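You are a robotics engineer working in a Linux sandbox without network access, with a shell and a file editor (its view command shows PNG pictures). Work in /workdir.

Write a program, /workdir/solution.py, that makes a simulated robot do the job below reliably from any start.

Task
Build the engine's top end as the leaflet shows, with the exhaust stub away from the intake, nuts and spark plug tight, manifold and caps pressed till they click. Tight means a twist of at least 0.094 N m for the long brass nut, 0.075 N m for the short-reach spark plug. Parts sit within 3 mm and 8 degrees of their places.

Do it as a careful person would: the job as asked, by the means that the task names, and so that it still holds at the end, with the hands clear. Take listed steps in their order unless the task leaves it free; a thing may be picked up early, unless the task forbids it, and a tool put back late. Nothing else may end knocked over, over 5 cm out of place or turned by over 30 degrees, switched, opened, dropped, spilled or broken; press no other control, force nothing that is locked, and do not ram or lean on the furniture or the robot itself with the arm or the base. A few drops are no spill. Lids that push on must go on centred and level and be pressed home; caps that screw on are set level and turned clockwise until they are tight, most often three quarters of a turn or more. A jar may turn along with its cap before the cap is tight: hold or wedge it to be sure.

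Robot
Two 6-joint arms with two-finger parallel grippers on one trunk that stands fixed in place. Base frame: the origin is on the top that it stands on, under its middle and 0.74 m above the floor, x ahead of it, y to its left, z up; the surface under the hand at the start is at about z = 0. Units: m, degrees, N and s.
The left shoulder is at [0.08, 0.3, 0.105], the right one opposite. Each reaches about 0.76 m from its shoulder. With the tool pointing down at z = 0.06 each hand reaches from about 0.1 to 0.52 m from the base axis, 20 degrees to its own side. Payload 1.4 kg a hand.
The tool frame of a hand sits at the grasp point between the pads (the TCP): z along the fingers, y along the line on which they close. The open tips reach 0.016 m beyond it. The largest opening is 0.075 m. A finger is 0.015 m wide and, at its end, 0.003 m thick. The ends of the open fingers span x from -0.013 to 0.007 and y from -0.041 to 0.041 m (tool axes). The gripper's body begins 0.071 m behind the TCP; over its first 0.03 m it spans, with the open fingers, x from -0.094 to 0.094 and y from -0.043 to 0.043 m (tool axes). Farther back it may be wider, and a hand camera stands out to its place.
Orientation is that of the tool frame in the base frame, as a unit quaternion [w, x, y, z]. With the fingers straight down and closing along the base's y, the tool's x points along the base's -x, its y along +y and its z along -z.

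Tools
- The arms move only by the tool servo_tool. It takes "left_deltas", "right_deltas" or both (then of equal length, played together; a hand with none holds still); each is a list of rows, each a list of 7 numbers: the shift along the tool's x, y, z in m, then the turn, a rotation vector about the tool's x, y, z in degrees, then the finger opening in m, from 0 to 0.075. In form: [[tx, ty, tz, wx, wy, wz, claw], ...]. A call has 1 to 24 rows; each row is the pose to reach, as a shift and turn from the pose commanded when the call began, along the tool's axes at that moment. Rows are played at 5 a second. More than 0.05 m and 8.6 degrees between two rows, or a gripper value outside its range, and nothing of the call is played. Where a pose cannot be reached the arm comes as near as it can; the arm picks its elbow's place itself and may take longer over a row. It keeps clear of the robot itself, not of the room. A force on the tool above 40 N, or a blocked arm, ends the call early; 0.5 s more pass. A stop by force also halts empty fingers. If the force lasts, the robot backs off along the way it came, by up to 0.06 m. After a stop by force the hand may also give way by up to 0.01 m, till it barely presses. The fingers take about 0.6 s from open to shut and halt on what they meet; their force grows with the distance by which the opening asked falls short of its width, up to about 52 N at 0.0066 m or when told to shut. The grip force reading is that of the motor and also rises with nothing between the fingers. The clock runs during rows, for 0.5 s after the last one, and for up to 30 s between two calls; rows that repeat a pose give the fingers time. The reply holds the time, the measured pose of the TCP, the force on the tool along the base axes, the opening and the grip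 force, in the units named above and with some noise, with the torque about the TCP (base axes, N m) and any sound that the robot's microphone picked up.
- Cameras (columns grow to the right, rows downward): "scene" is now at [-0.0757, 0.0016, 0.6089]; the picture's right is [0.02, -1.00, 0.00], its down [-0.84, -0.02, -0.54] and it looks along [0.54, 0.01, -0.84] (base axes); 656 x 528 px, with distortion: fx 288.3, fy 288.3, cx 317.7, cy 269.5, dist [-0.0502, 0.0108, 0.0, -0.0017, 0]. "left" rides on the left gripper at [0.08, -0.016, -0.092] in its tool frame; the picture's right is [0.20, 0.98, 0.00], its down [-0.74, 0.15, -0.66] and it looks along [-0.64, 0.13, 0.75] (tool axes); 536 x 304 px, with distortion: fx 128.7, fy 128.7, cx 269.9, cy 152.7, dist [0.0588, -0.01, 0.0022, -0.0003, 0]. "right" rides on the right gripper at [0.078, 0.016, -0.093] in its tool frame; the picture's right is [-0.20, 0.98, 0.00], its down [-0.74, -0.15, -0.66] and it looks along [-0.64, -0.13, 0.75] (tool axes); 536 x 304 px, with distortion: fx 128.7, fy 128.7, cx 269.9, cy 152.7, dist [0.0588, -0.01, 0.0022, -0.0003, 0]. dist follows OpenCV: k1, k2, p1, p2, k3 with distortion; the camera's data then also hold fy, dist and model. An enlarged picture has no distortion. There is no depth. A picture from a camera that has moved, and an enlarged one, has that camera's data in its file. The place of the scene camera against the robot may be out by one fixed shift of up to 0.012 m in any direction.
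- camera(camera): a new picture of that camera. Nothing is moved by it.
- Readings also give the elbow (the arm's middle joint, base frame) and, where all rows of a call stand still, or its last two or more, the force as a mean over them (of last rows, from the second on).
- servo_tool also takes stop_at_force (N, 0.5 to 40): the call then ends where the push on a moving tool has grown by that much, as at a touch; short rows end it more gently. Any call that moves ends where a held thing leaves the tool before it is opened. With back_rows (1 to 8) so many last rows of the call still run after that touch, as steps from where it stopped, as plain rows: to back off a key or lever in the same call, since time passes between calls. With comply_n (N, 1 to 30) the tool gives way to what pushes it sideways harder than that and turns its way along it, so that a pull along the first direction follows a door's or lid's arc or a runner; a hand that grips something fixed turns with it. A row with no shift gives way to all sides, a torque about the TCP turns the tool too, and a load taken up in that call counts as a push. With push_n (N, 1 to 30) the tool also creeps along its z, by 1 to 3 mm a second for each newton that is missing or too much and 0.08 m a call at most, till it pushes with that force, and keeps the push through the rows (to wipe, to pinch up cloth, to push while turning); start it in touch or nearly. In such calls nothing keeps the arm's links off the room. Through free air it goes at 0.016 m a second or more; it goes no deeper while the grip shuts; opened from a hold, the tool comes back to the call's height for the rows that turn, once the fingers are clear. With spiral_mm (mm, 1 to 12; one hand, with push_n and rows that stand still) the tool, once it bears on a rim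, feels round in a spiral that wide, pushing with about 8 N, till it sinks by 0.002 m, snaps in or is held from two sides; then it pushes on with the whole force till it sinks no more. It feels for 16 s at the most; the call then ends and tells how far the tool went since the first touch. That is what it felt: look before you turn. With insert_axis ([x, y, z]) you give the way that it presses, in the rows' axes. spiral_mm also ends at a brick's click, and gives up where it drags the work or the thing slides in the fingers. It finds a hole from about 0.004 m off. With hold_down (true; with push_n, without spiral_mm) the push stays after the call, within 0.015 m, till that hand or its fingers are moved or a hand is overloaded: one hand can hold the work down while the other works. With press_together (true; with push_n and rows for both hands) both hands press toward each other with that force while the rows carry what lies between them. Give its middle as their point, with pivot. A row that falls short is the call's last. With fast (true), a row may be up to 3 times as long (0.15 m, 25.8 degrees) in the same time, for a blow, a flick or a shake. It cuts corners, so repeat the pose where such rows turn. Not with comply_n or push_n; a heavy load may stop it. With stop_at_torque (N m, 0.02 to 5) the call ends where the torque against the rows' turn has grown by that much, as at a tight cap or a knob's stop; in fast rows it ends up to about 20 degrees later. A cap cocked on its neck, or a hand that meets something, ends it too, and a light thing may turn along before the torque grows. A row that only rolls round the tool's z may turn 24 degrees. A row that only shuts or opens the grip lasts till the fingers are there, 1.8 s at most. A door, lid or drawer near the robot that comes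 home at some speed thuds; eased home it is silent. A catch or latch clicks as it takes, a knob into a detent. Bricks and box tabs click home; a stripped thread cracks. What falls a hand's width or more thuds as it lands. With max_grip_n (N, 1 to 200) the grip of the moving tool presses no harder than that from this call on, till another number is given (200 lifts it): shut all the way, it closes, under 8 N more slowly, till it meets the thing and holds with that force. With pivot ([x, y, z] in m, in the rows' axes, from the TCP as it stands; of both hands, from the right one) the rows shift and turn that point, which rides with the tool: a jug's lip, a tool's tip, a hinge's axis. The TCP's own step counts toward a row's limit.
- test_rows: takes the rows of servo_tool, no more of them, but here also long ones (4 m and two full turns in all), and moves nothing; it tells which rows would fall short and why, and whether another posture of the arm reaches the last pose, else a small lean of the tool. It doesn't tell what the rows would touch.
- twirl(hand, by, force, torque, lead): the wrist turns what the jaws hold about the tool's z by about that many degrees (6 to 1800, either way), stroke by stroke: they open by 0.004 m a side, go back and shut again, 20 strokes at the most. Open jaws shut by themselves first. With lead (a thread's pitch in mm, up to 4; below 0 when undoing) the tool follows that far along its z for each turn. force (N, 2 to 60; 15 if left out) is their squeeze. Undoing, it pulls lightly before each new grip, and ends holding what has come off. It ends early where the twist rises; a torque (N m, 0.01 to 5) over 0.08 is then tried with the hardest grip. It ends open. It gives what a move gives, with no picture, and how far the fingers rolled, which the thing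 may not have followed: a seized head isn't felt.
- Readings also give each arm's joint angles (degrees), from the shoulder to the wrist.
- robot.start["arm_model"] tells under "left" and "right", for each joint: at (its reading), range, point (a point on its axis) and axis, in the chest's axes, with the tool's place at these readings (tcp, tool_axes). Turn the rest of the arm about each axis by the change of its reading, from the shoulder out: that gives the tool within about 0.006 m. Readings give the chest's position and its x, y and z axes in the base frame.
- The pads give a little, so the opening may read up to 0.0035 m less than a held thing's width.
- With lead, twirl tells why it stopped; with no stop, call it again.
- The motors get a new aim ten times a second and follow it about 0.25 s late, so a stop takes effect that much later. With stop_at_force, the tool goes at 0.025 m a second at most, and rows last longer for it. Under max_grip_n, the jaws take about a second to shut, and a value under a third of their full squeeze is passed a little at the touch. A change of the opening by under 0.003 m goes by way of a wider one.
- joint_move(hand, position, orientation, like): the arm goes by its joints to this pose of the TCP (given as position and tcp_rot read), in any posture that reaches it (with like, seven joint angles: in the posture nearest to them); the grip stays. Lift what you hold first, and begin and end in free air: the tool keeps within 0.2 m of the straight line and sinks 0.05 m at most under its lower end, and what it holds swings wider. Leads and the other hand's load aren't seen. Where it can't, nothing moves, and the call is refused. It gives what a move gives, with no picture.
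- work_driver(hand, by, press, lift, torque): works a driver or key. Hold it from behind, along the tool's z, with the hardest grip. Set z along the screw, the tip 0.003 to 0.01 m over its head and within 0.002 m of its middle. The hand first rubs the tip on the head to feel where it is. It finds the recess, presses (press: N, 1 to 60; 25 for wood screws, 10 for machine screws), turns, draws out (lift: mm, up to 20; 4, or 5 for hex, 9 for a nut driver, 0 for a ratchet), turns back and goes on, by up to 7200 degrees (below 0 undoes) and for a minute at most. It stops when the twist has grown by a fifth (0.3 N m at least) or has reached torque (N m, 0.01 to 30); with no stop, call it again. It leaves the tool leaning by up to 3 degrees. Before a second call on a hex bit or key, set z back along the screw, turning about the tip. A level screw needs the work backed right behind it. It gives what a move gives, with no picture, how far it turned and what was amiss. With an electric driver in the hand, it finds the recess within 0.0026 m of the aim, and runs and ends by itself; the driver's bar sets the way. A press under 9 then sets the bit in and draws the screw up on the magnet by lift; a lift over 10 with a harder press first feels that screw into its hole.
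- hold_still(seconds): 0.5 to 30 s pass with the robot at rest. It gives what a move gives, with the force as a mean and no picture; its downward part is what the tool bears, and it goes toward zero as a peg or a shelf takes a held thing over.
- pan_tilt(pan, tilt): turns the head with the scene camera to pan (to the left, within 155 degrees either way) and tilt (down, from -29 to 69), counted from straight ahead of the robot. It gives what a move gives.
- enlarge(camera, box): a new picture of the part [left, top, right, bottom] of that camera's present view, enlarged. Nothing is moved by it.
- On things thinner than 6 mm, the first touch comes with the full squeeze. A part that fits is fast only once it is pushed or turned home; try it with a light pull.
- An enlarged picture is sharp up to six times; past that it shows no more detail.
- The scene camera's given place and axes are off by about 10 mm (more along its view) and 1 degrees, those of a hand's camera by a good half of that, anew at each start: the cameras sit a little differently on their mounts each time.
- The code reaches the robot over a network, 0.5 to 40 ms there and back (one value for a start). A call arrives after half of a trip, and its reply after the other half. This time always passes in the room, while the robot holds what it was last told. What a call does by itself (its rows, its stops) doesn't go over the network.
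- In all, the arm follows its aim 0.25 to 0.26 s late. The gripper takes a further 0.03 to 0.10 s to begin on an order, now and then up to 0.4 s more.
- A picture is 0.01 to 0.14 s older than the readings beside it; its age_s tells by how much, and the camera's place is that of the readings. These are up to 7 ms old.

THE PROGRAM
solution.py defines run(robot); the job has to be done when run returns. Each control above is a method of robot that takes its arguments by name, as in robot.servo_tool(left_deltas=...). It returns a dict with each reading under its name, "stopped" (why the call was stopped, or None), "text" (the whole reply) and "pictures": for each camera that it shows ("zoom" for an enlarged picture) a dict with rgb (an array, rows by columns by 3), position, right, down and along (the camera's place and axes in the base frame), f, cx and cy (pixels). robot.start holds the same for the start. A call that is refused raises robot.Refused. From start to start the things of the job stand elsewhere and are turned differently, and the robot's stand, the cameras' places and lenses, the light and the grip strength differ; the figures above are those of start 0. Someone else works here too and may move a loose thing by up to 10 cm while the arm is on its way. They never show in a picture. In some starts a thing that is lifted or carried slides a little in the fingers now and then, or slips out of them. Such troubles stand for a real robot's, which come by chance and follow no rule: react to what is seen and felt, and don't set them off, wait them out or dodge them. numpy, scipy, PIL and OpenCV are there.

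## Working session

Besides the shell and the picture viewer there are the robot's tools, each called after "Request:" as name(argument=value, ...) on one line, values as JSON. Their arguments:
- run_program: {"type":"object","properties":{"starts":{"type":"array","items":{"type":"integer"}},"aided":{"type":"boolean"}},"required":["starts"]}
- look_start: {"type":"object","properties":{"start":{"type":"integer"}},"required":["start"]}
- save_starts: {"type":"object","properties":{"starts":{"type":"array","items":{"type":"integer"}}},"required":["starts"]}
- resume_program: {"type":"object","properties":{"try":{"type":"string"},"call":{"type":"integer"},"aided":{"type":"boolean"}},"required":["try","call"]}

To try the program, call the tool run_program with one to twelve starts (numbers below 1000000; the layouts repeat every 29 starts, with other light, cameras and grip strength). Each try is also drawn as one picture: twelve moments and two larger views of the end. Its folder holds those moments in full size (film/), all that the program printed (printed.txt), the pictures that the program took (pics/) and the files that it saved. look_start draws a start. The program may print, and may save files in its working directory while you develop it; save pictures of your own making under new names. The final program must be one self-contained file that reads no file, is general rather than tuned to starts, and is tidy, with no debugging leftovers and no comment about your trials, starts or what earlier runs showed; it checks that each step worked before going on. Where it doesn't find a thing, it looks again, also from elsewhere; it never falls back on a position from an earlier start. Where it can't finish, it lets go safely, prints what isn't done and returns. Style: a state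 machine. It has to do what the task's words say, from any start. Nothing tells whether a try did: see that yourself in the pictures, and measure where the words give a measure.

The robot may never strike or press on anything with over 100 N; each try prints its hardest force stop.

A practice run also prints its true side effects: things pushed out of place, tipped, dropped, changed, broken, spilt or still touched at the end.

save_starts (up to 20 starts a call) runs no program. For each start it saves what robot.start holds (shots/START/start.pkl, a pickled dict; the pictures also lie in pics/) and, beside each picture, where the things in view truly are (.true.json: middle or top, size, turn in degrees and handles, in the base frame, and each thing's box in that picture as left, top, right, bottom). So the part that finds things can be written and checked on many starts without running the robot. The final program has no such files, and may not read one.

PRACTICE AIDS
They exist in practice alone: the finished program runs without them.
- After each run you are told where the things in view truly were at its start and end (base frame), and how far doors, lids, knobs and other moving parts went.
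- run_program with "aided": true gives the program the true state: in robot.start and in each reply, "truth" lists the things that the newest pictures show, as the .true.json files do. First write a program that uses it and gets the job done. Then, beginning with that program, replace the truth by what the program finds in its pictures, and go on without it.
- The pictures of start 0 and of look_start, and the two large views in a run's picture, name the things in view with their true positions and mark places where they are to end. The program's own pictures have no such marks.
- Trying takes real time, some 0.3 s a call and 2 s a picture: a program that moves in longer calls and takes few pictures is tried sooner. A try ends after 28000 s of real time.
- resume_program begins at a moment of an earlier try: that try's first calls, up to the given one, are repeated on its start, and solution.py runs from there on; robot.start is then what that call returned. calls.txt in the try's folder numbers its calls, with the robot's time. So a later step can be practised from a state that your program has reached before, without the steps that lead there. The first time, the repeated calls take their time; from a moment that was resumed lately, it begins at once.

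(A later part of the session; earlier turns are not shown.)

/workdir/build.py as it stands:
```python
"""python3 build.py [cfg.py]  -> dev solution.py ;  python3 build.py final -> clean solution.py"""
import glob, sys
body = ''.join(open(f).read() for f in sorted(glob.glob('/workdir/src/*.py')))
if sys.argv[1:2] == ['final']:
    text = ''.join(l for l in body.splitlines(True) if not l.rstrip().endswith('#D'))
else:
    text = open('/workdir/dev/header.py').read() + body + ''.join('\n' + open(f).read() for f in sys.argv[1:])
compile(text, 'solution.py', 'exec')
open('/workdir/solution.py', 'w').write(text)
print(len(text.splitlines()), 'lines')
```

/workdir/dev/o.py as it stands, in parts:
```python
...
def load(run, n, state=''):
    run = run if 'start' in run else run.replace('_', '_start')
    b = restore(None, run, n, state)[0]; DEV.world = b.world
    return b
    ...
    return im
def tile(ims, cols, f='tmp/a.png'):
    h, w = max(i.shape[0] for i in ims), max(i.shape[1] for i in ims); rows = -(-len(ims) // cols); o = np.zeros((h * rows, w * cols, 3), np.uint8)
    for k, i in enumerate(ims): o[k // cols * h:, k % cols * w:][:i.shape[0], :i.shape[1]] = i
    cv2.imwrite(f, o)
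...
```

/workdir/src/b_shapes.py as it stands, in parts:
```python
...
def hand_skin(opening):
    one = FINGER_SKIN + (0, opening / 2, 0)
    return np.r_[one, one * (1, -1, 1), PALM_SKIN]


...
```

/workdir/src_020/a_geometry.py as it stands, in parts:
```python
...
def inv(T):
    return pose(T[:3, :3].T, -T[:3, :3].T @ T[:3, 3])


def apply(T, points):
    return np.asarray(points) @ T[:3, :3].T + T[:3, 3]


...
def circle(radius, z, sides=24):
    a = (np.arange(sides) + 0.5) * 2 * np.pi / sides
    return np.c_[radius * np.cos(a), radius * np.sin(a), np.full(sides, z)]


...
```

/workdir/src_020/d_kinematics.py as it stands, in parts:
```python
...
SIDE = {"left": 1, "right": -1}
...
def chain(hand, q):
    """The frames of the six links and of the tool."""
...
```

```bash
cd /workdir && cat src/g_robot.py && cat dev/full.py dev/cfg.py
```

```text
# ---------------------------------------------------------------- the robot

PARKED = np.array([0.0, -45, 25, 35, 0, 0])
READY = np.array([0.0, -5, 0, 70, 0, 0])


class Setback(Exception):
    """A move or a check didn't come out as meant."""


class Rig:
    """The robot with its latest readings, its two arms and its scene camera."""

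    def __init__(self, robot, world):
        self.robot, self.world, self.readings = robot, world, robot.start
        self.lenses = {name: View(picture) for name, picture in robot.start["pictures"].items()}
        self.heard = []
        self.arms = [Arm(self, hand) for hand in SIDE]

    def call(self, name, **arguments):
        try:
            reply = getattr(self.robot, name)(**arguments)
        except self.robot.Refused as refusal:
            raise Setback(f"{name} was refused: {refusal}") from refusal
        called(name, arguments, reply)  #D
        if "time" in reply:
            self.readings = reply
        self.heard += re.findall("[a-z]+", str(reply.get("heard", "")))
        return reply

    def enlarge(self, camera, pixel, f):
        """A picture with about that focal length round a pixel of the camera's whole view."""
        lens = self.lenses[camera]
        size = np.array([lens.width, lens.height], float)
        half = size / 2 / min(max(f / lens.f, 1.0), 6.0)
        middle = np.clip(pixel, half, size - half)
        box = np.r_[middle - half, middle + half].tolist()
        view = View(self.call("enlarge", camera=camera, box=box)["pictures"]["zoom"])
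        view.number = DEV.n  #D
        return view

    def park(self):
        for arm in self.arms:
            arm.park()

    def onlookers(self, arm, point, reach):
        """Pictures of what is within reach of a point of the engine from the scene camera and from the idle hand."""
        views = [self.scene(self.scene_pixel(point), 2200)]
        anchor(self.world, views[0], self.head_pose)
        arm.other.watch()
        views.append(arm.other.look(point, 38000 / reach))
        return views

    def stands(self):
        base = self.world.base
        return [(POLE, base)] + [(PEDESTAL, base @ shift(*foot(hand)[:2])) for hand in SIDE]

    def head_pose(self):
        return self.world.base @ self.world.calibration.head(self.lenses["scene"].read)

    def scene(self, pixel, f):
        view = self.enlarge("scene", pixel, f)
        view.T = self.head_pose()
        view.near = self.stands() + [body for arm in self.arms for body in arm.bodies()]
        return view

    def scene_pixel(self, point):
        return self.lenses["scene"].pixels(apply(inv(self.head_pose()), point))


class Arm:
    """One arm: its readings, the pose that it was last told, its camera and the part in its fingers."""

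    def __init__(self, rig, hand):
        self.rig, self.hand, self.world = rig, hand, rig.world
        self.q = self.aim = self.sent = joints(hand, self._read())
        self.adrift = self.watching = False
        self.claw, self.trim = self.opening, np.zeros(3)
        self.given_mount = self.mount = inv(self._read()) @ rig.lenses[hand].read
        self.held = self.grip = None

    def _read(self):
        w, *v = self.rig.readings[self.hand + "_tcp_rot"]
        R = rot(unit(np.array(v, float)) * 2 * math.degrees(math.atan2(norm(v), w)))
        return pose(R, 1000 * np.array(self.rig.readings[self.hand + "_position"]))

    def _arrive(self, T, aims):
        q = joints(self.hand, T)
        self.world.calibration.moved(self.hand, aims + np.linspace(self.q - aims[0], q - aims[-1], len(aims)))
        self.q = q

    @property
    def other(self):
        return next(arm for arm in self.rig.arms if arm is not self)

    @property
    def opening(self):
        return 1000 * self.rig.readings[self.hand + "_grip_width"]

    @property
    def load(self):
        return self.held.kind.mass if self.held else 0.0

    @property
    def carried(self):
        return apply(self.grip, self.held.kind.skin) if self.held else None

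    def frames(self, q):
        return self.world.calibration.frames(self.hand, q, self.load)

    def reading(self, T):
        return self.world.calibration.reading(self.hand, T, self.load)

    @property
    def tool(self):
        return self.frames(self.q)[-1]

    def camera_pose(self):
        return self.tool @ self.mount

    def bodies(self):
        frames = self.frames(self.q)
        return [(LIMB, frames[1]), (LIMB, frames[2] @ turn(1, 76)), (WRIST, frames[-1]),
                (LENS, frames[-1] @ self.mount), (fingers(self.opening), frames[-1]),
                *([(self.held.kind.shape, frames[-1] @ self.grip)] if self.held else [])]

    def look(self, point, f):
        pixel = self.rig.lenses[self.hand].pixels(apply(inv(self.camera_pose()), point))
        view = self.rig.enlarge(self.hand, pixel, f)
        self._arrive(view.read @ inv(self.given_mount), [self.aim] * 2)
        view.T, view.wood = self.camera_pose(), self.rig.lenses[self.hand].wood
        own = [body for body in self.bodies() if body[0] not in (WRIST, LENS)]
        view.near = self.rig.stands() + self.other.bodies() + own
        return view

    # -- moving

    def deflection(self, q, weight):
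        """How far a weight (kg) in the hand bends the soft joints."""
        frames = chain(self.hand, q)
        return np.degrees((burden(frames, weight) - burden(frames, 0)) / STIFFNESS)

    def _deltas(self, path, claws):
        """The rows for readings, with turns that run on steadily past half a turn."""
        back, rows, turned = inv(chain(self.hand, self.sent)[-1]), [], np.zeros(3)
        for q, claw in zip(path, claws):
            D = back @ chain(self.hand, q)[-1]
            turned = min(rotvec(D), rotvec(D) - 360 * unit(rotvec(D)), key=lambda each: norm(each - turned))
            rows.append(np.r_[D[:3, 3] / 1000, turned, np.clip(claw / 1000, 0, 0.075)].tolist())
        return {self.hand + "_deltas": rows}

    def allows(self, path, claw):
        """Whether the robot, which keeps its arms well off its body, would follow these readings once the other arm
        is folded away."""
        if abs(path[-1][0]) < 50 and chain(self.hand, path[-1])[-1][0, 3] > 260:
            return True
        corners = [self.aim, *(np.r_[q[0], -20, 0, 60, 0, q[5]] for q in (self.aim, path[0])), path[0]]
        way = [q for a, b in zip(corners, corners[1:]) for q in np.linspace(a, b, 6)[1:]]
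        rows, other = way + path[1:], self.other
        folding = [PARKED + max(0.0, 0.8 - k / 5) * (other.aim - PARKED) for k in range(len(rows))]
        try:
            text = self.rig.call("test_rows", **self._deltas(rows, [claw] * 24), **other._deltas(folding, [claw] * 24))["text"]
        except Setback:
            return True
        note("tested", self.hand, path[-1], text[:250])  #D
        short = re.search(self.hand + r" hand would fall short: row [\d, ]*?(\d+) \(", text)
        return not short or int(short[1]) <= len(way)

    def play(self, path, claws=None, **options):
        """Sends joint readings as rows, and raises a setback where the robot stops short."""
        claws, self.watching = [self.claw] * len(path) if claws is None else claws, False
        for first in range(0, len(path), 24):
            aims = [self.aim, *path[first:first + 24]]
            braced = [np.clip(q - self.deflection(q, self.load), *np.add(LIMITS, [[-1.5], [1.5]])) for q in aims[1:]]
            deltas = self._deltas(braced, claws[first:])
            self.aim, self.sent, self.claw = aims[-1], braced[-1], claws[first + len(braced) - 1]
            try:
                reply = self.rig.call("servo_tool", **deltas, **options)
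                self._arrive(self._read(), aims)
                if reply["stopped"] or "out of reach" in reply["text"]:
                    raise Setback(reply["stopped"] or "a pose is out of reach")
            except Setback:
                self.steady()
                raise

    def steady(self):
        """Tells the robot to stay where it is, so that what it aims at is known again after a stop."""
        self.aim = self.sent = self.q
        T = chain(self.hand, self.q)[-1]
        half = math.radians(norm(rotvec(T))) / 2
        try:
            self.rig.call("joint_move", hand=self.hand, position=(T[:3, 3] / 1000).tolist(),
                          orientation=[math.cos(half), *(math.sin(half) * unit(rotvec(T))).tolist()])
            self._arrive(self._read(), [self.aim] * 2)
            self.adrift = False
        except Setback as setback:
            note("not steadied", setback)  #D
            self.adrift = True

    def rows(self, corners, step, swing=8.0):
        """Readings that lead from the present aim through the corners in steps that one row can take."""
        path = []
        for a, b in zip([self.aim, *corners], corners):
            poses = [chain(self.hand, a + share * (b - a))[-1] for share in np.linspace(0, 1, 7)]
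            moves = np.array([gap(A, B) for A, B in zip(poses, poses[1:])])
            size = max(np.linalg.norm(moves[:, :3], axis=1).max() / step, np.linalg.norm(moves[:, 3:], axis=1).max() / swing)
            count = int(6 * size) + 1
            path += [a + (b - a) * (k + 1) / count for k in range(count)]
        return path

    def travel(self, goal, claw=None):
        """Goes to joint readings by a way that is clear of everything."""
        if self.adrift:
            self.steady()
        alone = not self.other.watching or goal is PARKED
        corners = route(self, goal, alone)
        if not corners and not alone:
            self.other.park()
            corners = route(self, goal, True)
        if not corners:
            raise Setback("there is no clear way")
        path = self.rows(corners, 45.0)
        last = path[-2] if len(path) > 1 else self.aim
        self.claw, self.trim = self.claw if claw is None else claw, np.zeros(3)
        self.play(path[:-1] + [0.4 * last + 0.6 * goal, 0.1 * last + 0.9 * goal, goal])
        if norm(gap(self.tool, self.frames(goal)[-1])[:3]) > 15:
            self.steady()
            raise Setback("the arm didn't get where it was sent")

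    def told(self, T):
        """The readings to ask for so that the tool comes to a pose."""
        q = self.reading(shift(*self.trim) @ T)
        if leeway(q) < -1.5:
            raise Setback("a pose is out of reach")
        return q

    def bearing(self, T, force):
        """The readings to ask for so that the tool, held up at a pose, presses down with that force (N)."""
        q = self.told(T)
        return q + self.deflection(q, force / 9.81)

    def move(self, T, step=20.0, **options):
        """Goes straight to a pose, slowing toward the end. Gives what is left of the way."""
        start = shift(*-self.trim) @ self.frames(self.aim)[-1]
        way = gap(start, T)
        count = int(max(norm(way[:3]) / step, norm(way[3:]) / 5) + 1.4)
        shares = 1 - np.linspace(1, 0, count + 1)[1:] ** 1.5
        self.play([self.told(nudged(start, share * way)) for share in shares], **options)
        return gap(self.tool, T)[:3]

    def settle(self, T, sideways=0.6, upright=1.0, tries=5, step=20.0):
        """Goes to a pose in free air and makes up for the joints' friction."""
        for _ in range(tries):
            left = self.move(T, step)
            if norm(left[:2]) < sideways and abs(left[2]) < upright:
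                break
            self.trim = np.clip(self.trim + 0.7 * left, -8, 8)
        note("settled", _ + 1, left, "trim", self.trim)  #D
        return left

    def jaws(self, opening, **options):
        self.play([self.aim] * 2, [opening] * 2, **options)

    def park(self):
        if np.abs(self.aim - PARKED).max() > 3:
            self.travel(PARKED)

    def make_way(self, point):
        """Folds the arm away, unless it is watching the engine from well beside that point."""
        if not self.watching or SIDE[self.hand] * (self.tool[1, 3] - point[1]) < 190:
            self.park()

    def watch(self):
        """Holds the camera beside the engine."""
        if not self.watching:
            side = SIDE[self.hand]
            self.travel(self.told(shift(40, 240 * side - 20, 170) @ turn(2, -50 * side) @ turn(1, -45) @ DOWN), 20)
            anchor(self.world, self.look((0, -15, 90), 330), self.camera_pose)
            self.watching = True
def run(robot):
    b = Builder(robot); DEV.limit = 3900
    try:
        b.work(State.WAKE)
    except Exception: note(traceback.format_exc()); print(traceback.format_exc()[-200:])
DEV.limit = 900
def run(robot):
    b = Builder(robot)
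    def near(i, xy):
        b.todo = STEPS[i:i + 1]
        loose = World.loose
        def choose(self):
            if self.todo:
                World.loose = lambda w, kind: sorted(loose(w, kind), key=lambda p: norm(p.middle[:2] - xy))[:1]
            try: return CH(self)
            finally: World.loose = loose
        CH = Builder.choose; Builder.choose = choose
        Builder.align = lambda self: State.DONE
    s = DEV.start
    if s == 3: near(10, (-189, -447))
    if s == 9: near(10, (-196, -293))
    if s in (38, 10): near(14, (0, 0))
    if s == 4: near(0, (-112, -355))
    if s == 33: near(16, (0, 0))
    if s == 1: b.todo = STEPS[16:17]
    if s == 16: b.todo = STEPS[0:3]
    b.work(State.WAKE)
```

```bash
cd /workdir && cat src/k_builder.py
```

```text
# ---------------------------------------------------------------- the state machine

class State(enum.Enum):
    WAKE = "wake"
    SURVEY = "survey"
    SEARCH = "search"
    PEER = "peer"
    CHOOSE = "choose"
    APPROACH = "approach"
    DRAG = "drag"
    TAKE = "take"
    SET_DOWN = "set_down"
    OFFER = "offer"
    ALIGN = "align"
    ENTER = "enter"
    SLIDE = "slide"
    SCREW = "screw"
    TIGHTEN = "tighten"
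    PRESS = "press"
    RELEASE = "release"
    CHECK = "check"
    REGRIP = "regrip"
    RECOVER = "recover"
    FINISH = "finish"
    DONE = "done"


class Builder:
    """Each state is the method of that name. It does one thing and returns the state to go on with."""

    PATIENCE = 14

    def __init__(self, robot):
        self.world = World()
        self.rig = Rig(robot, self.world)
        self.todo = list(STEPS)
        self.arm = self.part = self.grasp = self.stage = self.fitter = None
        self.calibrated = self.guided = self.fast = False
        self.failed, self.setbacks, self.offers, self.drags = [], [], 0, 0

    @property
    def step(self):
        return self.todo[0]

    def work(self, state):
        while state is not State.DONE:
            snapshot(self, state)  #D
            try:
                state = getattr(self, state.value)()
            except Setback as setback:
                note("SETBACK", setback)  #D
                self.setbacks.append(str(setback))
                state = State.RECOVER
            if len(self.setbacks) >= self.PATIENCE and state is not State.DONE:
                state = State.FINISH

    # -- finding

    def wake(self):
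        rig = self.rig
        for arm in rig.arms:
            arm.play(arm.rows([READY], 45))
            find_mount(arm)
            arm.play(arm.rows([PARKED], 45))
        rig.call("pan_tilt", pan=0, tilt=64)
        rig.lenses["scene"] = View(rig.call("camera", camera="scene")["pictures"]["scene"])
        find_bench(rig)
        find_leaflet(rig)
        return State.SURVEY

    def survey(self):
        world, rig = self.world, self.rig
        rig.park()
        views = scene_tiles(rig)
        for view in views:
            anchor(world, view, rig.head_pose)
        for view in views:
            view.T = rig.head_pose()
        for kind in KINDS:
            discover(world, views, kind, open_ground(world))
        world.unseen = table_spots(world)
        for view in views:
            world.unseen = world.unseen[~in_sight(view, world.unseen, world.bodies())]
        if not self.calibrated:
            for arm in rig.arms:
                find_arm(arm)
            self.calibrated = True
        return State.SEARCH

    def search(self):
        """Looks with a hand's camera at parts that showed faintly and, while one is missing, where no picture has."""
        world, doubts = self.world, self.world.doubts
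        blind = world.unseen[:0] if world.complete else world.unseen
        if not doubts and not len(blind):
            return State.CHOOSE
        views, seen = look_out(self.rig, np.array([*(part.middle for part in doubts), *blind]))
        world.unseen = np.delete(world.unseen, np.flatnonzero(seen[len(doubts):]), 0)
        note("looked", len(views), len(world.unseen))  #D
        for part in itertools.compress(doubts, seen):
            part.score = CLEAR
            if views:
                confirm(world, max(views, key=lambda view: view.inside(part.middle)), part)
        for kind in KINDS:
            discover(world, views, kind, open_ground(world))
        return State.SEARCH

    def peer(self):
        """Looks from close by at a part that seems to be beyond gripping."""
        world = self.world
        part = max(world.loose(self.step.kind), key=lambda each: each.eye[2])
        world.parts.remove(part)
        if part.eye[2] < 400:
            world.mirages.append(part)
        discover(world, look_out(self.rig, part.middle[None])[0], part.kind, open_ground(world))
        return State.SEARCH

    # -- fetching

    def plan(self, parts, arms):
        plans = [(Planner(self.world, arms, self.step, part, self.failed).plan(part.T), part) for part in parts]
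        (cost, grasp, stage), part = min(plans, key=lambda each: each[0].cost)
        if grasp:
            self.arm, self.part, self.grasp, self.stage = grasp.arm, part, grasp, stage
            note("plan", cost, self.arm.hand, grasp.lean, grasp.why, grasp.grounded, part.middle, stage and tilt_of(stage.T))  #D
        return grasp is not None

    def choose(self):
        if not self.todo:
            return State.FINISH
        parts = self.world.loose(self.step.kind)
        if not parts:
            self.setbacks += ["the part is nowhere to be seen"] * (self.PATIENCE // 2)
            self.world.unseen, self.world.mirages = table_spots(self.world), []
            return State.SEARCH
        if not self.plan(parts, self.rig.arms):
            self.setbacks.append("there is no way to grip the part")
            return State.PEER
        return State.APPROACH

    def approach(self):
        arm, part = self.arm, self.part
        self.failed += [(arm, self.grasp.tool)] * 2
        arm.other.make_way(part.middle)
        arm.travel(arm.told(self.grasp.over(HOVER)), claw=self.grasp.opening)
        if not self.sighted():
            self.world.parts.remove(part)
            self.world.mirages.append(part)
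            raise Setback("the part isn't where it was seen")
        del self.failed[-2:]
        if self.drags < 3 and dragging(self.world, [arm], part):
            return State.DRAG
        return State.TAKE if self.plan([part], [arm]) else State.CHOOSE

    def sighted(self):
        """Whether the hand's camera shows the part, at once or from a little higher."""
        arm, part = self.arm, self.part
        for higher in (raised(arm, arm.aim, 12), None):
            view = arm.look(part.middle, min(380.0, 1.2 * zoom_for(part.kind)))
            anchor(self.world, view, arm.camera_pose)
            confirm(self.world, view, part)
            if not part.suspect or higher is None:
                return not part.suspect
            arm.play(arm.rows([higher], 5) + [higher] * 4)

    def drag(self):
        """Draws a washer away from what it lies against, so that the fingers get round it."""
        arm, tool, step = dragging(self.world, [self.arm], self.part)
        self.drags += 1
        arm.travel(arm.told(shift(z=HOVER) @ tool), claw=0)
        anchor(self.world, arm.look(self.part.middle, 380), arm.camera_pose)
        arm.settle(shift(z=8) @ tool, 1.0, 3.0, 3)
        arm.move(shift(z=-2) @ tool, 5)
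        arm.play([arm.bearing(shift(*share * step) @ tool, 3) for share in np.linspace(0, 1.25, 8)])
        note("dragged", gap(tool, arm.tool), step)  #D
        self.part.T = shift(*gap(tool, arm.tool)[:2]) @ self.part.T
        arm.move(shift(*step[:2], HOVER) @ tool, 10)
        return State.CHOOSE

    def take(self):
        arm, grasp, part = self.arm, self.grasp, self.part
        if norm(gap(arm.tool, grasp.over(HOVER))) > 25:
            self.failed.append((arm, arm.tool))
            self.offers += 1
            if self.offers % 4:
                return State.APPROACH
            arm.travel(arm.told(grasp.over(HOVER)))
        self.failed.append((arm, grasp.tool))
        arm.claw, self.offers = grasp.opening, 0
        arm.settle(grasp.over(4), 1.0, 3.0, 3)
        if grasp.grounded:
            arm.move(shift(z=-1.5) @ grasp.tool, 8)
            arm.play([arm.bearing(grasp.tool, 5 if part.kind.height < 4 else 2)])
        else:
            arm.settle(grasp.tool, 1.2, 1.5, 2, 10)
        if gap(grasp.tool, arm.tool)[2] > 4 and grasp.snug:
            arm.play([arm.told(shift(*aside) @ grasp.tool) for aside in (*coil(2.5, 14), (0, 0))])
        if gap(grasp.tool, arm.tool)[2] > 4:
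            raise Setback("a finger landed on something")
        arm.jaws(0, max_grip_n=part.kind.squeeze)
        nominal = inv(grasp_pose(grasp.hold, grasp.azimuth, grasp.lean))
        note("closed", arm.opening, gap(grasp.tool, arm.tool))  #D
        if part.kind is WASHER and 1 < arm.opening < 5:
            self.lay_flat()
        if not self.gripping:
            raise Setback("the fingers missed the part")
        self.world.parts.remove(part)
        arm.held, arm.grip = part, nudged(nominal, gap(nominal, inv(arm.tool) @ grasp.T) * (1, 0, 1, 0, 1, 0))
        if arm.move(shift(z=16) @ grasp.tool, 8)[2] > 12.5:
            arm.move(grasp.tool)
            self.let_go(grasp.opening)
            raise Setback("what the fingers hold doesn't come up")
        arm.move(grasp.over(HOVER), 12)
        return State.SET_DOWN if self.stage else State.OFFER

    def lay_flat(self):
        """Tips over a washer that has reared up between the fingers."""
        arm, tool = self.arm, self.grasp.tool
        steps = (0, 0), (0, 4), (0, 9), (0, 9), (4, 10), (8, 12), (10, 18)
        arm.claw = 8
        arm.play([arm.told(shift(*aside * tool[:2, 1], up) @ tool) for aside, up in steps])

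    @property
    def gripping(self):
        kind = self.part.kind
        return any(hold.width - 4.5 < self.arm.opening < hold.width * (1.18 if kind.period == 60 else 1.02) + 0.5
                   for hold in kind.holds)

    def set_down(self):
        """Puts the part on the table, to be taken again in a better way."""
        arm, part = self.arm, self.part
        stage = self.stage or Planner(self.world, [arm], self.step, part, []).rest(self.grasp)
        held, kind = stage.tool @ arm.grip, part.kind
        tool = shift(*(stage.T - held)[:2, 3], kind.underside(stage.T) - kind.underside(held)) @ stage.tool
        arm.other.make_way(stage.T[:3, 3])
        arm.travel(arm.told(stage.over(HOVER)))
        anchor(self.world, arm.look(stage.T[:3, 3], 220), arm.camera_pose)
        arm.settle(shift(z=gap(stage.tool, stage.over(HOVER))[2]) @ tool, 1.0, 3.0, 3)
        arm.move(shift(z=-2) @ tool, 5)
        part.T, part.eye = arm.tool @ arm.grip, arm.camera_pose()[:3, 3]
        self.let_go(stage.opening)
        arm.move(stage.over(HOVER), 10)
        return State.CHOOSE

    def let_go(self, opening):
        arm = self.arm
        arm.held = self.stage = None
        self.world.parts.append(self.part)
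        arm.play([arm.q] * 4, [arm.opening - 1, arm.opening + 3.5, opening, opening], max_grip_n=200)
        if arm.opening > opening + 1.5:
            arm.jaws(arm.opening + 6)

    # -- fitting

    def place(self):
        placing = Placing(self.arm, self.step, self.arm.grip, max(self.grasp.width, self.arm.opening), self.world.solids())
        note("placing", placing.cost, yaw_of(placing.seat), placing.release, placing.swing)  #D
        self.fitter = Fitter(self.arm, self.step, placing)
        return placing.cost < math.inf

    def offer(self):
        arm = self.arm
        self.offers += 1
        if self.offers > 8 or not self.place():
            self.setbacks.append("the part can't be fitted as it is held")
            return State.SET_DOWN
        if norm(gap(arm.tool, self.fitter.hover)) > 12:
            arm.travel(arm.told(self.fitter.hover))
            anchor(self.world, arm.look(self.step.seat[:3, 3] * (1, 1, 0.7), 220), arm.camera_pose)
        if not self.gripping:
            raise Setback("the part has slipped")
        inspect(arm)
        return State.ALIGN if self.place() and norm(gap(arm.tool, self.fitter.hover)) < 20 else State.OFFER

    def align(self):
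        self.arm.settle(self.fitter.tool(self.step.entry + 3), 0.7, 1.5, 3)
        self.rig.heard.clear()
        self.fast = False
        return State.ENTER

    def onward(self, state):
        """That state if the part is on its guide; else the part is lifted to be offered again."""
        if self.guided:
            return state
        self.arm.move(self.fitter.hover, 10)
        return State.OFFER

    def enter(self):
        fitter, thread = self.fitter, self.step.thread
        self.guided = fitter.enter(min(3.2 + 0.6 * self.offers, 5.5))
        self.guided = self.guided and (not thread or fitter.engage())
        return self.onward(State.SCREW if thread else State.SLIDE)

    def slide(self):
        release = self.fitter.placing.release
        height = self.fitter.lower(release - (0.5 if release else 4), release + 1.5)
        self.guided = self.fast = height < min(max(self.step.entry - 6, release + 2), self.step.slide[2] + 20)
        return self.onward(State.RELEASE)

    def screw(self):
        self.fitter.run_down(min(self.fitter.offset[2] + 1.5, self.step.thread.depth))
        return State.TIGHTEN

    def tighten(self):
        self.fast = any(self.fitter.tighten() for _ in range(6))
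        return State.RELEASE

    def press(self):
        fitter = self.fitter
        self.fast = False
        self.fast = fitter.press(gap(fitter.seat, self.part.T)[2])
        self.arm.claw = fitter.placing.opening
        self.arm.move(fitter.hover, 10)
        return State.CHECK

    def release(self):
        arm, fitter = self.arm, self.fitter
        self.part.T = arm.tool @ arm.grip
        note("released", fitter.offset)  #D
        self.let_go(fitter.placing.opening)
        arm.move(fitter.hover, 15)
        return State.CHECK

    def check(self):
        world, arm, part, step, seat = self.world, self.arm, self.part, self.step, self.fitter.seat
        part.T = seat
        spot, reach = part.middle + (0, 0, step.entry / 2), part.kind.radius + step.entry / 2
        least = TRACE if part.kind is DOWEL else 0.45
        views = self.rig.onlookers(arm, spot, reach) + [arm.look(part.middle, zoom_for(part.kind))]
        anchor(world, views[-1], arm.camera_pose)
        score, height = height_on_guide(world, views, part, seat, step.entry)
        if score < least:
            arm.watch()
            views = self.rig.onlookers(arm, spot, reach) + [arm.look(spot, 38000 / reach)]
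            score, height = height_on_guide(world, views, part, seat, step.entry)
        if score < least:
            world.parts.remove(part)
            self.guided = False
            raise Setback("the part isn't on the engine")
        part.T = shift(z=height) @ seat
        if height > step.slide[1] + 2.5 or not self.fast:
            self.setbacks.append("the part isn't home")
            return State.REGRIP
        if step.clicks and not self.fitter.clicked:
            return State.PRESS
        note("FITTED", part.kind.name)  #D
        part.T, part.fitted, self.guided = seat, True, False
        self.todo.pop(0)
        self.failed, self.setbacks, self.offers, self.drags = [], [], 0, 0
        return State.CHOOSE

    def regrip(self):
        """Takes hold of a part that is on its guide but not home."""
        arm, fitter, part = self.arm, self.fitter, self.part
        if norm(gap(arm.tool, fitter.hover)) > 12:
            arm.travel(arm.told(fitter.hover))
        height = part.T[2, 3] - fitter.seat[2, 3]
        arm.settle(fitter.tool(max(height, fitter.placing.release)), 1.5, 2.0, 2, 10)
        arm.jaws(0, max_grip_n=part.kind.squeeze)
        if not self.gripping:
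            raise Setback("the fingers missed the part")
        self.world.parts.remove(part)
        arm.held = part
        if self.step.clicks:
            self.guided = False
            return self.onward(State.OFFER)
        return State.ENTER if height > self.step.entry - 3.5 else State.SCREW if self.step.thread else State.SLIDE

    # -- when something has gone wrong

    def recover(self):
        arm = self.arm
        if self.world.leaflet is None:
            return State.WAKE
        if arm and arm.held and self.guided:
            return State.RELEASE
        if arm and arm.held and arm.opening < 3:
            arm.held = None
        if arm and room(arm, arm.q, self.world.solids(), arm.opening, arm.carried) < 8:
            if not arm.held:
                arm.claw = max(arm.opening + 6, self.grasp.opening)
            higher = raised(arm, arm.q, 30)
            arm.play(arm.rows([arm.q, arm.q if higher is None else higher], 10))
        if arm and arm.other.watching and "reach" in self.setbacks[-1]:
            arm.other.park()
        if arm and arm.held:
            return State.SET_DOWN if self.stage or not self.gripping or self.offers > 2 else State.OFFER
        if self.guided:
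            return State.CHECK
        return State.CHOOSE if self.world.complete and self.calibrated else State.SURVEY

    def finish(self):
        """Lets go, clears the hands and tells what isn't done."""
        endings = [self.recover] if self.setbacks else []
        endings += [lambda: self.arm and self.arm.held and (self.release if self.guided else self.set_down)()]
        for ending in endings + [arm.park for arm in self.rig.arms if self.world.leaflet is not None]:
            try:
                ending()
            except Setback as setback:
                print("While stopping:", setback)
        if self.todo:
            print(f"Not done ({self.setbacks[-1]}):", ", ".join(step.kind.name for step in self.todo))
        return State.DONE


def run(robot):
    Builder(robot).work(State.WAKE)
```

```bash
cd /workdir && cat src/d_kinematics.py && cat dev/probe3.py dev/keep.py dev/why.py
```

```text
# ---------------------------------------------------------------- kinematics

SIDE = {"left": 1, "right": -1}
DOWN = pose(np.diag([-1.0, 1.0, -1.0]))
FLANGE = pose(np.array([[0, 0, 1.0], [0, 1, 0], [-1, 0, 0]]), (166.3, 0, -44))
AXES = (2, 1, 1, 1, 2, 0)
LINKS = ((0, 0, 0), (20, 0, 0), (0, 0, 264), (245, 0, 60), (74, 0, 0), (0, 0, 0))
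LIMITS = ((-148, -88, -72, -88, -88, -118), (148, 118, 85, 88, 88, 118))
STIFFNESS = (80, 80, 80, 10, 10, 10)
MASSES = ((1, 1.3, (0, 0, 132)), (2, 0.9, (122, 0, 54)), (3, 0.47, (60, 0, 50)), (4, 0.4, (10, 0, 0)),
          (5, 0.6, (65, 0, -3)))


def foot(hand):
    return np.array([60.0, 300.0 * SIDE[hand], 105.0])


def chain(hand, q):
    """The frames of the six links and of the tool."""
    frames, T = [], shift(*foot(hand))
    for axis, link, angle in zip(AXES, LINKS, q):
        joint = turn(axis, angle)
        joint[:3, 3] = link
        T = T @ joint
        frames.append(T)
    return frames + [T @ FLANGE]


def joints(hand, T):
    """The joint angles for a tool pose, or None beyond the arm's length."""
    wrist = T @ inv(FLANGE)
    x, y, z = wrist[:3, 3] - foot(hand)
    swing = math.degrees(math.atan2(y, x))
    M = turn(2, -swing) @ wrist
    sway, pitch = math.asin(max(-1, min(1, M[1, 0]))), math.atan2(-M[2, 0], M[0, 0])
    roll = math.atan2(-M[1, 2], M[1, 1])
    out, up = math.hypot(x, y) - 20 - 74 * math.cos(pitch), z + 74 * math.sin(pitch)
    upper, fore = 264, math.hypot(245, 60)
    cosine = (out * out + up * up - upper * upper - fore * fore) / (2 * upper * fore)
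    if abs(cosine) > 1:
        return None
    bend = math.acos(cosine)
    shoulder = math.atan2(out, up) - math.atan2(fore * math.sin(bend), upper + fore * cosine)
    elbow = bend - math.atan2(245, 60)
    return np.r_[swing, np.degrees([shoulder, elbow, pitch - shoulder - elbow, sway, roll])]


def leeway(q):
    """How far the joints are from their nearest end."""
    if q is None:
        return -99.0
    return float(min((q - LIMITS[0]).min(), (LIMITS[1] - q).min()))


def burden(frames, load):
    """The torques (N m) that gravity puts on the joints with a load (kg) in the hand."""
    torque = np.zeros(6)
    for link, mass, centre in (*MASSES, (6, load, (0, 0, 15))):
        x, y, _ = apply(frames[link], centre)
        for j in range(1, min(link, 5) + 1):
            axis, origin = frames[j][:3, AXES[j]], frames[j][:3, 3]
            torque[j] += 0.00981 * mass * (axis[1] * (x - origin[0]) - axis[0] * (y - origin[1]))
    return torque


class Calibration:
    """A Kalman filter for where the bench stands and for how cameras and joints differ from their readings.

    It holds the bench's shift and turn, the scene camera's error and, for each arm, the joints' offsets, their
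    sag under load, their play and the errors of the tool's frame and of the arm's stand."""

    FIRST = {"left": 10, "right": 40}
    PLAY = np.array([0.06, 0.06, 0.08, 0.08, 0.08, 0.1])
    BACKLASH = np.array([0.135, 0.05, 0, 0.02, 0.06, 0.04])
    TRUEST = np.array([0.0, 26, -15, 80, 0, 0])

    def __init__(self, x=0.0, y=0.0):
        mean = np.r_[np.zeros(7), 0.07, 0.08, 0.28, 0.8, 0.3, np.zeros(6), 0.8, 0, -2.1, 0, 0, 0, 3.3, 0, -2.7, 0, -0.96, 0]
        arm = np.diag(np.r_[0.45, 0.25, 0.3, 2.6, 1.8, 2.2, 0.01, 0.02, 0.04, 0.15, 0.3, 0.3, self.PLAY,
                            [0.8] * 3, [0.2] * 3, [1.0] * 3, [0.2] * 3])
        for j in range(6):
            bent = self.TRUEST + arm[:6, j]
            arm[24:27, j] = (chain("left", self.TRUEST)[-1] - chain("left", bent)[-1])[:3, 3]
        self.x = np.r_[x, y, np.zeros(8), mean, mean]
        self.P = np.diag(np.r_[30, 30, 0.3, 3, 10, 10, 15, 1.2, 1.2, 1.2, np.zeros(60)] ** 2)
        self.P[10:40, 10:40] = self.P[40:, 40:] = arm @ arm.T
        self._ends = None, {}
        self._lag = {hand: np.zeros(6) for hand in SIDE}

    def bench(self):
        """The bench's pose in the robot's base frame."""
        return shift(*self.x[:3]) @ turn(2, self.x[3])

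    def head(self, read):
        """The scene camera's pose in the base frame."""
        return read @ nudged(np.eye(4), self.x[4:10])

    def _arm(self, hand):
        if self._ends[0] is not self.x:
            self._ends = self.x, {}
        if hand not in self._ends[1]:
            offset, sag, play, tool, stand = self.x[self.FIRST[hand]:][:30].reshape(5, 6)
            stand = inv(self.bench()) @ about(np.eye(4), foot(hand) * (0, 1, 0))(stand)
            self._ends[1][hand] = stand, offset + play + self._lag[hand], sag, nudged(np.eye(4), tool)
        return self._ends[1][hand]

    def frames(self, hand, q, load=0.0):
        """The links and the tool in the bench's frame at these readings."""
        stand, offset, sag, tool = self._arm(hand)
        frames = stand @ chain(hand, q + offset + sag * burden(chain(hand, q), load))
        frames[-1] = frames[-1] @ tool
        return frames

    def reading(self, hand, T, load=0.0):
        """The joint readings at which the tool has a pose on the bench, or None out of reach."""
        stand, offset, sag, tool = self._arm(hand)
        q = joints(hand, inv(stand) @ T @ inv(tool))
        if leeway(q) < -3:
            return None
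        return q - offset - sag * burden(chain(hand, q - offset), load)

    def moved(self, hand, path):
        """Follows the backlash along a path of readings, and forgets the play of joints that have moved."""
        steps = np.diff(path, axis=0)
        for step in steps:
            self._lag[hand] = np.clip(self._lag[hand] - step, -self.BACKLASH, self.BACKLASH)
        at = self.FIRST[hand] + 12 + np.arange(6)
        kept = np.ones(len(self.x))
        kept[at] = np.exp(-np.abs(steps).sum(0) / 8)
        self.x, self.P = self.x * kept, self.P * np.outer(kept, kept)
        self.P[at, at] += (1 - kept[at] ** 2) * self.PLAY ** 2

    def slopes(self, camera):
        """How the pose that camera() gives changes with the filter's state."""
        now, x, columns = camera(), self.x, []
        for step in 0.01 * np.eye(len(x)):
            self.x = x + step
            columns.append(gap(now, camera()) / 0.01)
        self.x = x
        return np.array(columns).T

    def spread(self, J):
        return J @ self.P @ J.T + np.diag(np.tile([0.02] * 3 + [0.002] * 3, len(J) // 6) ** 2)

    def assume(self, camera, T):
        """Takes the likeliest state in which the camera has that pose, without becoming any surer."""
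        for _ in range(2):
            J = self.slopes(camera)
            self.x = self.x + self.P @ J.T @ np.linalg.solve(self.spread(J), gap(camera(), T))

    def learn(self, J, fit):
        spread, information = self.spread(J), fit.information / 4
        self.x = self.x + self.P @ J.T @ np.linalg.solve(spread, fit.x)
        gain = self.P @ J.T @ np.linalg.solve(np.eye(len(J)) + information @ spread, information)
        self.P = self.P - gain @ J @ self.P
        self.P = (self.P + self.P.T) / 2
def run(robot):
    b = Builder(robot); out = []; rng = np.random.default_rng(DEV.start); t0 = time.time()
    for arm in b.rig.arms: arm.play(arm.rows([READY, PARKED], 45))
    arm = b.rig.arms[0 if DEV.start == 3 else 1]; s = SIDE[arm.hand]; home = np.array([0, -20, 0, 60, 0, 0.]); arm.play(arm.rows([home], 45))
    def test(qs, claw):
        way = [*np.linspace(home, np.r_[qs[0][0], home[1:5], qs[0][5]], 3)[1:]]; way += [*np.linspace(way[-1], qs[0], 3)[1:2]]
        text = robot.test_rows(**arm._deltas(way + qs, [claw] * 24))['text']
        m = re.search(r'fall short: row ([\d, ]+)\(row \d+: ([^;]*); short by ([\d.]+)', text)
        return m and (int(m[1].split(',')[0]) - 4, m[2], 1000 * float(m[3]))
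    while time.time() - t0 < 330:
        which = rng.choice(3, p=(0.62, 0.1, 0.28)); z = rng.choice((2, 8, 20, 35, 60, 90))
        target = np.array([(60, 300 * s + rng.uniform(-70, 70) * (z < 40), z), (60, -300 * s + rng.uniform(0, 80) * s, z), (0, 0, z)][which])
        az = rng.uniform(-110, 110); d = turn(2, az)[:3, 0]
        R = turn(2, az + rng.normal(0, 50)) @ turn(1, rng.uniform(-5, 60)) @ turn(2, rng.uniform(-180, 180)) @ DOWN @ shift(z=-TIP)
        at = lambda r: joints(arm.hand, shift(*target + r * d) @ R)
        rs = np.linspace(230, 20, 21); rs = rs[[leeway(at(r)) > 0.5 for r in rs]]
        if len(rs) < 12 or rs[-1] > 80 or np.abs(np.diff(rs)).max() > 11: continue
        claw = rng.choice((20, 20, 32, 70))
        try:
            r = test([at(r) for r in rs], claw)
            if not r or r[0] < 1 or 'joint' in r[1]: continue
            fine = rs[r[0]] + np.linspace(18, -2, 21); r = test([at(x) for x in fine], claw)
            if r and r[0] >= 1 and 'joint' not in r[1]: out.append((arm.hand, which, claw, at(fine[r[0]] + r[2]), r, d))
        except (robot.Refused, TypeError): pass
    pickle.dump(out, open('/workdir/tmp/probe3_%d.pkl' % DEV.start, 'wb'))
exec(open('/workdir/dev/o.py').read())
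from scipy.optimize import least_squares
D=[x for f in glob.glob('tmp/probe3_*.pkl') for x in pickle.load(open(f,'rb')) if x[3] is not None]
print(len(D),collections.Counter((x[1],x[4][1][19:]) for x in D), collections.Counter(x[4][2] for x in D).most_common(5))
D=[x for x in D if x[4][2]<5]
D+=[('right',0,22,b[:6]+0.75*(a[:6]-b[:6]),(0,w,0),0) for k,a,b,w in pickle.load(open('tmp/p2.pkl','rb')) if a[6]-b[6]<5]
F=np.array([chain(x[0],x[3]) for x in D]); N=len(D)
hull=lambda p:p[__import__('scipy.spatial').spatial.ConvexHull(p).vertices]
FS=np.r_[TOE,FINGER.dots(12.0)]; PS=PALM.dots(22.0); print(len(FS),len(PS))
def sk(o): one=FS+(0,o/2,0); return np.r_[one,one*(1,-1,1),PS]
SK=np.array([apply(f[-1],sk(x[2])) for f,x in zip(F,D)]).astype(np.float32)
names=['tip' if p[2]>5 else 'fing' for p in sk(0)[:2*len(FS)]]+['palm']*len(PS)+['cam0','cam1','cam2','w0','w1','w2']+['fore']*5
P0=dict(m=12,mf=0,mp=0,a=34,b=100,ang=45,top=70,r1=35,h1=140,sy=40,sy2=40,sr=35,sx=20,t0=50,th0=8,t1=45,th1=60,t2=22,lean=0.1,
  c0x=88,c0y=30,c0z=-100,c0r=14,c1x=88,c1y=0,c1z=-100,c1r=14,c2x=55,c2y=10,c2z=-105,c2r=12,wr=40,w2=38,fr=40,oth=0)
def model(P,detail=False):
    loc=np.array([[P['c%d%s'%(k,c)] for c in 'xyz']+[1] for k in range(3)]+[(-44,0,-115,1),(-44,0,-166,1)])
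    loc=np.repeat(loc[None],N,0); loc[:,:,1]*=np.array([-SIDE[x[0]] for x in D])[:,None]
    B=np.einsum('nij,nkj->nki',F[:,-1],loc)[...,:3]
    w2=(F[:,3]@[70,0,50,1])[:,None,:3]; fo=F[:,3,None,:3,3]+np.linspace(0,1,5)[None,:,None]*(F[:,2,None,:3,3]-F[:,3,None,:3,3])
    pts=np.concatenate([SK,B,w2,fo],1).astype(np.float32)
    rad=np.r_[[{'tip':0,'fing':P['mf'],'palm':P['mp']}[n] for n in names[:SK.shape[1]]],P['c0r'],P['c1r'],P['c2r'],P['wr'],P['wr'],P['w2'],[P['fr']]*5]
    x,y,z=pts[...,0],pts[...,1],pts[...,2]
    def comb(*ds):
        ds=np.array(ds); return np.sqrt((np.maximum(ds,0)**2).sum(0))+np.minimum(ds.max(0),0)
    dx,dy=abs(x-60),abs(abs(y)-300); c,s=math.cos(math.radians(P['ang'])),math.sin(math.radians(P['ang']))
    out={'hull':comb(dx-P['a'],(dy-P['b'])*s+z*c,z-P['top']),'link1':comb(np.hypot(dx,dy)-P['r1'],z-P['h1'])}
    L=np.einsum('nij,nkj->nki',np.linalg.inv(F[:,0]),np.concatenate([pts,np.ones(pts.shape[:2]+(1,))],2))
    out['sh']=comb(np.hypot(L[...,0]-P['sx'],L[...,2])-P['sr'],np.maximum(L[...,1]-P['sy'],-L[...,1]-P['sy2']))
    r=np.hypot(x,y)
    out['t0']=comb(r-P['t0'],z-P['th0']); out['t1']=comb(r-P['t1'],z-P['th1']); out['t2']=np.hypot(x+P['lean']*np.maximum(z-100,0),y)-P['t2']
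    A=np.array(list(out.values()))-rad-P['m']
    if detail:
        k=A.transpose(1,0,2).reshape(N,-1).argmin(1); return [(list(out)[i//len(rad)],names[i%len(rad)]) for i in k]
    return A.min((0,2))-P['oth']*np.array(['other' in x[4][1] for x in D])
K=list(P0); x0=np.array([P0[k] for k in K],float); sc=np.array([0.02 if k=='lean' else 1 for k in K])
r=least_squares(lambda x:np.r_[model(dict(zip(K,x0+x*sc))),0.05*x],np.full(len(K),0.01),loss='soft_l1',f_scale=1.5,max_nfev=25,jac=lambda x:np.array([(np.r_[model(dict(zip(K,x0+(x+0.2*e)*sc))),0.05*(x+0.2*e)]-f0)/0.2 for f0 in [np.r_[model(dict(zip(K,x0+x*sc))),0.05*x]] for e in np.eye(len(K))]).T)
P=dict(zip(K,x0+r.x*sc)); print({k:round(float(v),2 if k=='lean' else 1) for k,v in P.items()})
res=model(P); g=collections.defaultdict(list)
for k,e,x in zip(model(P,True),res,D): g[k+(x[4][1][-5:],)].append(e)
for k,e in sorted(g.items()): print(k,len(e),np.percentile(e,(0,10,50,90,100)))
exec(open('/workdir/dev/o.py').read())
for a in sys.argv[1:]:
    run,n,st=a.split(':'); b=load(run,int(n),st); W=b.world
    for p in W.loose(b.step.kind)[:2]:
        P=Planner(W,b.rig.arms,b.step,p,[]); o=P.options(p.T); t=time.time(); c,g,s=P.plan(p.T); t=time.time()-t
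        ok=[g for g in o[::max(1,len(o)//150)] if g.fitted(P.solids)<1e9]
        print(a,p.kind.name,'%.2f'%p.score,p.middle,'tilt %.0f yaw %.0f under %.1f unrest %.1f'%(tilt_of(p.T),yaw_of(p.T),p.kind.underside(p.T),unrest(P.solids,p.kind,p.T)),'opts',len(o),'ok',len(ok),'leans',sorted({abs(g.lean) for g in ok})[:3],'=> %.1f'%c,g and (g.arm.hand,g.lean,g.why,round(g.span-g.width),'%.1f'%g.whole_cost),s and ('%.0f'%tilt_of(s.T),s.T[:2,3],'%.1f'%s.whole_cost),'%.1fs'%t)
```

```bash
cd /workdir && cat > dev/keep2.py <<'E'
exec(open('/workdir/dev/o.py').read())
from scipy.optimize import least_squares
D=[x for f in glob.glob('tmp/probe3_*.pkl') for x in pickle.load(open(f,'rb')) if x[3] is not None]
print(collections.Counter((x[0],x[1],x[4][1]) for x in D))
D=[x for x in D if x[4][2]<5 and x[1]==0]
D+=[('right',0,22,b[:6]+0.75*(a[:6]-b[:6]),(0,w,0),0) for k,a,b,w in pickle.load(open('tmp/p2.pkl','rb')) if a[6]-b[6]<5]
print(collections.Counter(x[4][1] for x in D))
F=np.array([chain(x[0],x[3]) for x in D]); N=len(D)
# body points in the tool frame
import cv2
def body(f,x,p): return apply(inv(f[-1]),p)*(1,-SIDE[x[0]],1)
S=np.array([body(f,x,f[1][:3,3]) for f,x in zip(F,D)])
R=sorted({x[4][1] for x in D}); col=[(255,0,0),(0,160,0),(0,0,255),(0,0,0)]
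img=np.full((500,1000,3),255,np.uint8)
for s,x in zip(S,D):
    c=col[R.index(x[4][1])]
    cv2.circle(img,(int(250+1.2*s[0]),int(350+1.2*s[2])),2 if abs(s[1])<25 else 0,c,-1)
    cv2.circle(img,(int(750+1.2*s[0]),int(250+1.2*s[1])),2,c,-1)
for p in hand_skin(20):
    cv2.circle(img,(int(250+1.2*p[0]),int(350+1.2*p[2])),0,(128,128,128),-1); cv2.circle(img,(int(750+1.2*p[0]),int(250+1.2*p[1])),0,(128,128,128),-1)
cv2.imwrite('tmp/a.png',img); print(R)
E
python3 dev/keep2.py
```

```text
Counter({('right', 0, "the arm would meet the robot's body"): 754, ('left', 0, "the arm would meet the robot's body"): 244, ('right', 2, "the arm would meet the robot's body"): 148, ('left', 2, "the arm would meet the robot's body"): 49, ('right', 1, 'the arm would meet the other arm'): 11, ('right', 1, "the arm would meet the robot's body"): 11, ('left', 1, "the arm would meet the robot's body"): 9, ('left', 1, 'the arm would meet the other arm'): 3})
Counter({"the arm would meet the robot's body": 1224})
["the arm would meet the robot's body"]
```

View /workdir/tmp/a.png

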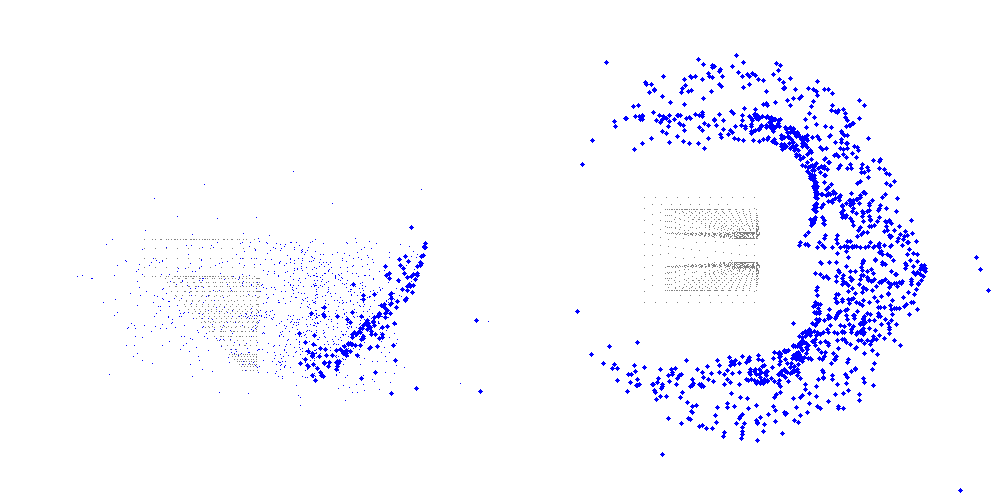

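```bash
cd /workdir && cat > dev/keep3.py <<'E'
exec(open('/workdir/dev/o.py').read())
from scipy.optimize import least_squares
D=[x for f in glob.glob('tmp/probe3_*.pkl') for x in pickle.load(open(f,'rb')) if x[3] is not None]
D=[x for x in D if x[4][2]<5 and x[1]==0]
D+=[('right',0,22,b[:6]+0.75*(a[:6]-b[:6]),(0,w,0),0) for k,a,b,w in pickle.load(open('tmp/p2.pkl','rb')) if a[6]-b[6]<5]
F=np.array([chain(x[0],x[3]) for x in D]); N=len(D); O=np.array([x[2]/2 for x in D]); M=np.array([-SIDE[x[0]] for x in D])
A0=np.linalg.inv(F[:,0])@F[:,-1]; A1=np.linalg.inv(F[:,1])@F[:,-1]
def model(x,nf,npm,nc,soft,detail=False):
    b=x[:12]; h=x[12:].reshape(-1,4)
    P=[];R=[]
    for i,(a,y,z,r) in enumerate(h):
        for s in ((1,-1) if i<nf+npm else (M,)):
            P.append(np.c_[np.full(N,a),s*(y+(O if i<nf else 0*O)),np.full(N,z),np.ones(N)]); R.append(r)
    P=np.stack(P,1); R=np.array(R)
    p0=np.einsum('nij,nkj->nki',A0,P); p1=np.einsum('nij,nkj->nki',A1,P)
    X,Y,Z=p0[...,0],p0[...,1],p0[...,2]
    d=[np.sqrt(X*X+Y*Y+np.maximum(Z-b[0],0)**2+np.maximum(b[1]-Z,0)**2)-b[2],
       np.sqrt((X-b[3])**2+(Z-b[4])**2+np.maximum(Y-b[5],0)**2+np.maximum(-b[6]-Y,0)**2)-b[7],
       np.sqrt((p1[...,0]-b[8])**2+(p1[...,1]-b[9])**2+np.maximum(b[10]-p1[...,2],0)**2)-b[11]]
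    d=(np.stack(d,1)-R).reshape(N,-1); m=d.min(1)
    if detail: return [divmod(int(k),len(R)) for k in d.argmin(1)]
    return m-soft*np.log(np.exp(-(d-m[:,None])/soft).sum(1))
rng=np.random.default_rng(int(sys.argv[1])); t0=time.time(); best={}
while time.time()-t0<float(sys.argv[2]):
    nf,npm,nc=[(2,1,1),(3,2,2),(4,3,3)][rng.choice(3)]
    b=np.array([-20,-90,45,20,0,15,15,45,0,0,20,35.])+rng.normal(0,5,12)
    h=np.r_[[(-5+0.4*z,10,z,10) for z in np.linspace(5,-70,nf)],[(-44,25,-100-20*k,25) for k in range(npm)],[(85-20*k,18,-100,15) for k in range(nc)]]
    x0=np.r_[b,(h+rng.normal(0,8,h.shape)*(1,1,1,.2)).ravel()]; x=x0.copy()
    for soft in (4,1.5,0.2):
        r=least_squares(lambda x:np.r_[model(x,nf,npm,nc,soft),0.02*(x-x0)],x,loss='cauchy' if soft<2 else 'soft_l1',f_scale=2,max_nfev=18,diff_step=1e-4); x=r.x
    res=model(x,nf,npm,nc,0.01); key=nf
    if r.cost<best.get(key,(1e9,))[0]:
        best[key]=(r.cost,x,np.percentile(res,(1,5,25,50,75,95,99)),collections.Counter(model(x,nf,npm,nc,1,True))); pickle.dump(best,open('tmp/keep3.pkl','wb'))
E
(nice -n 19 env OMP_NUM_THREADS=1 python3 dev/keep3.py 0 1500 > tmp/keep3.txt 2>&1 &) ; sleep 20; cat tmp/keep3.txt; ls tmp/keep3.pkl; python3 build.py dev/full.py; rm -f STOP
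```

```text
tmp/keep3.pkl
2673 lines
```

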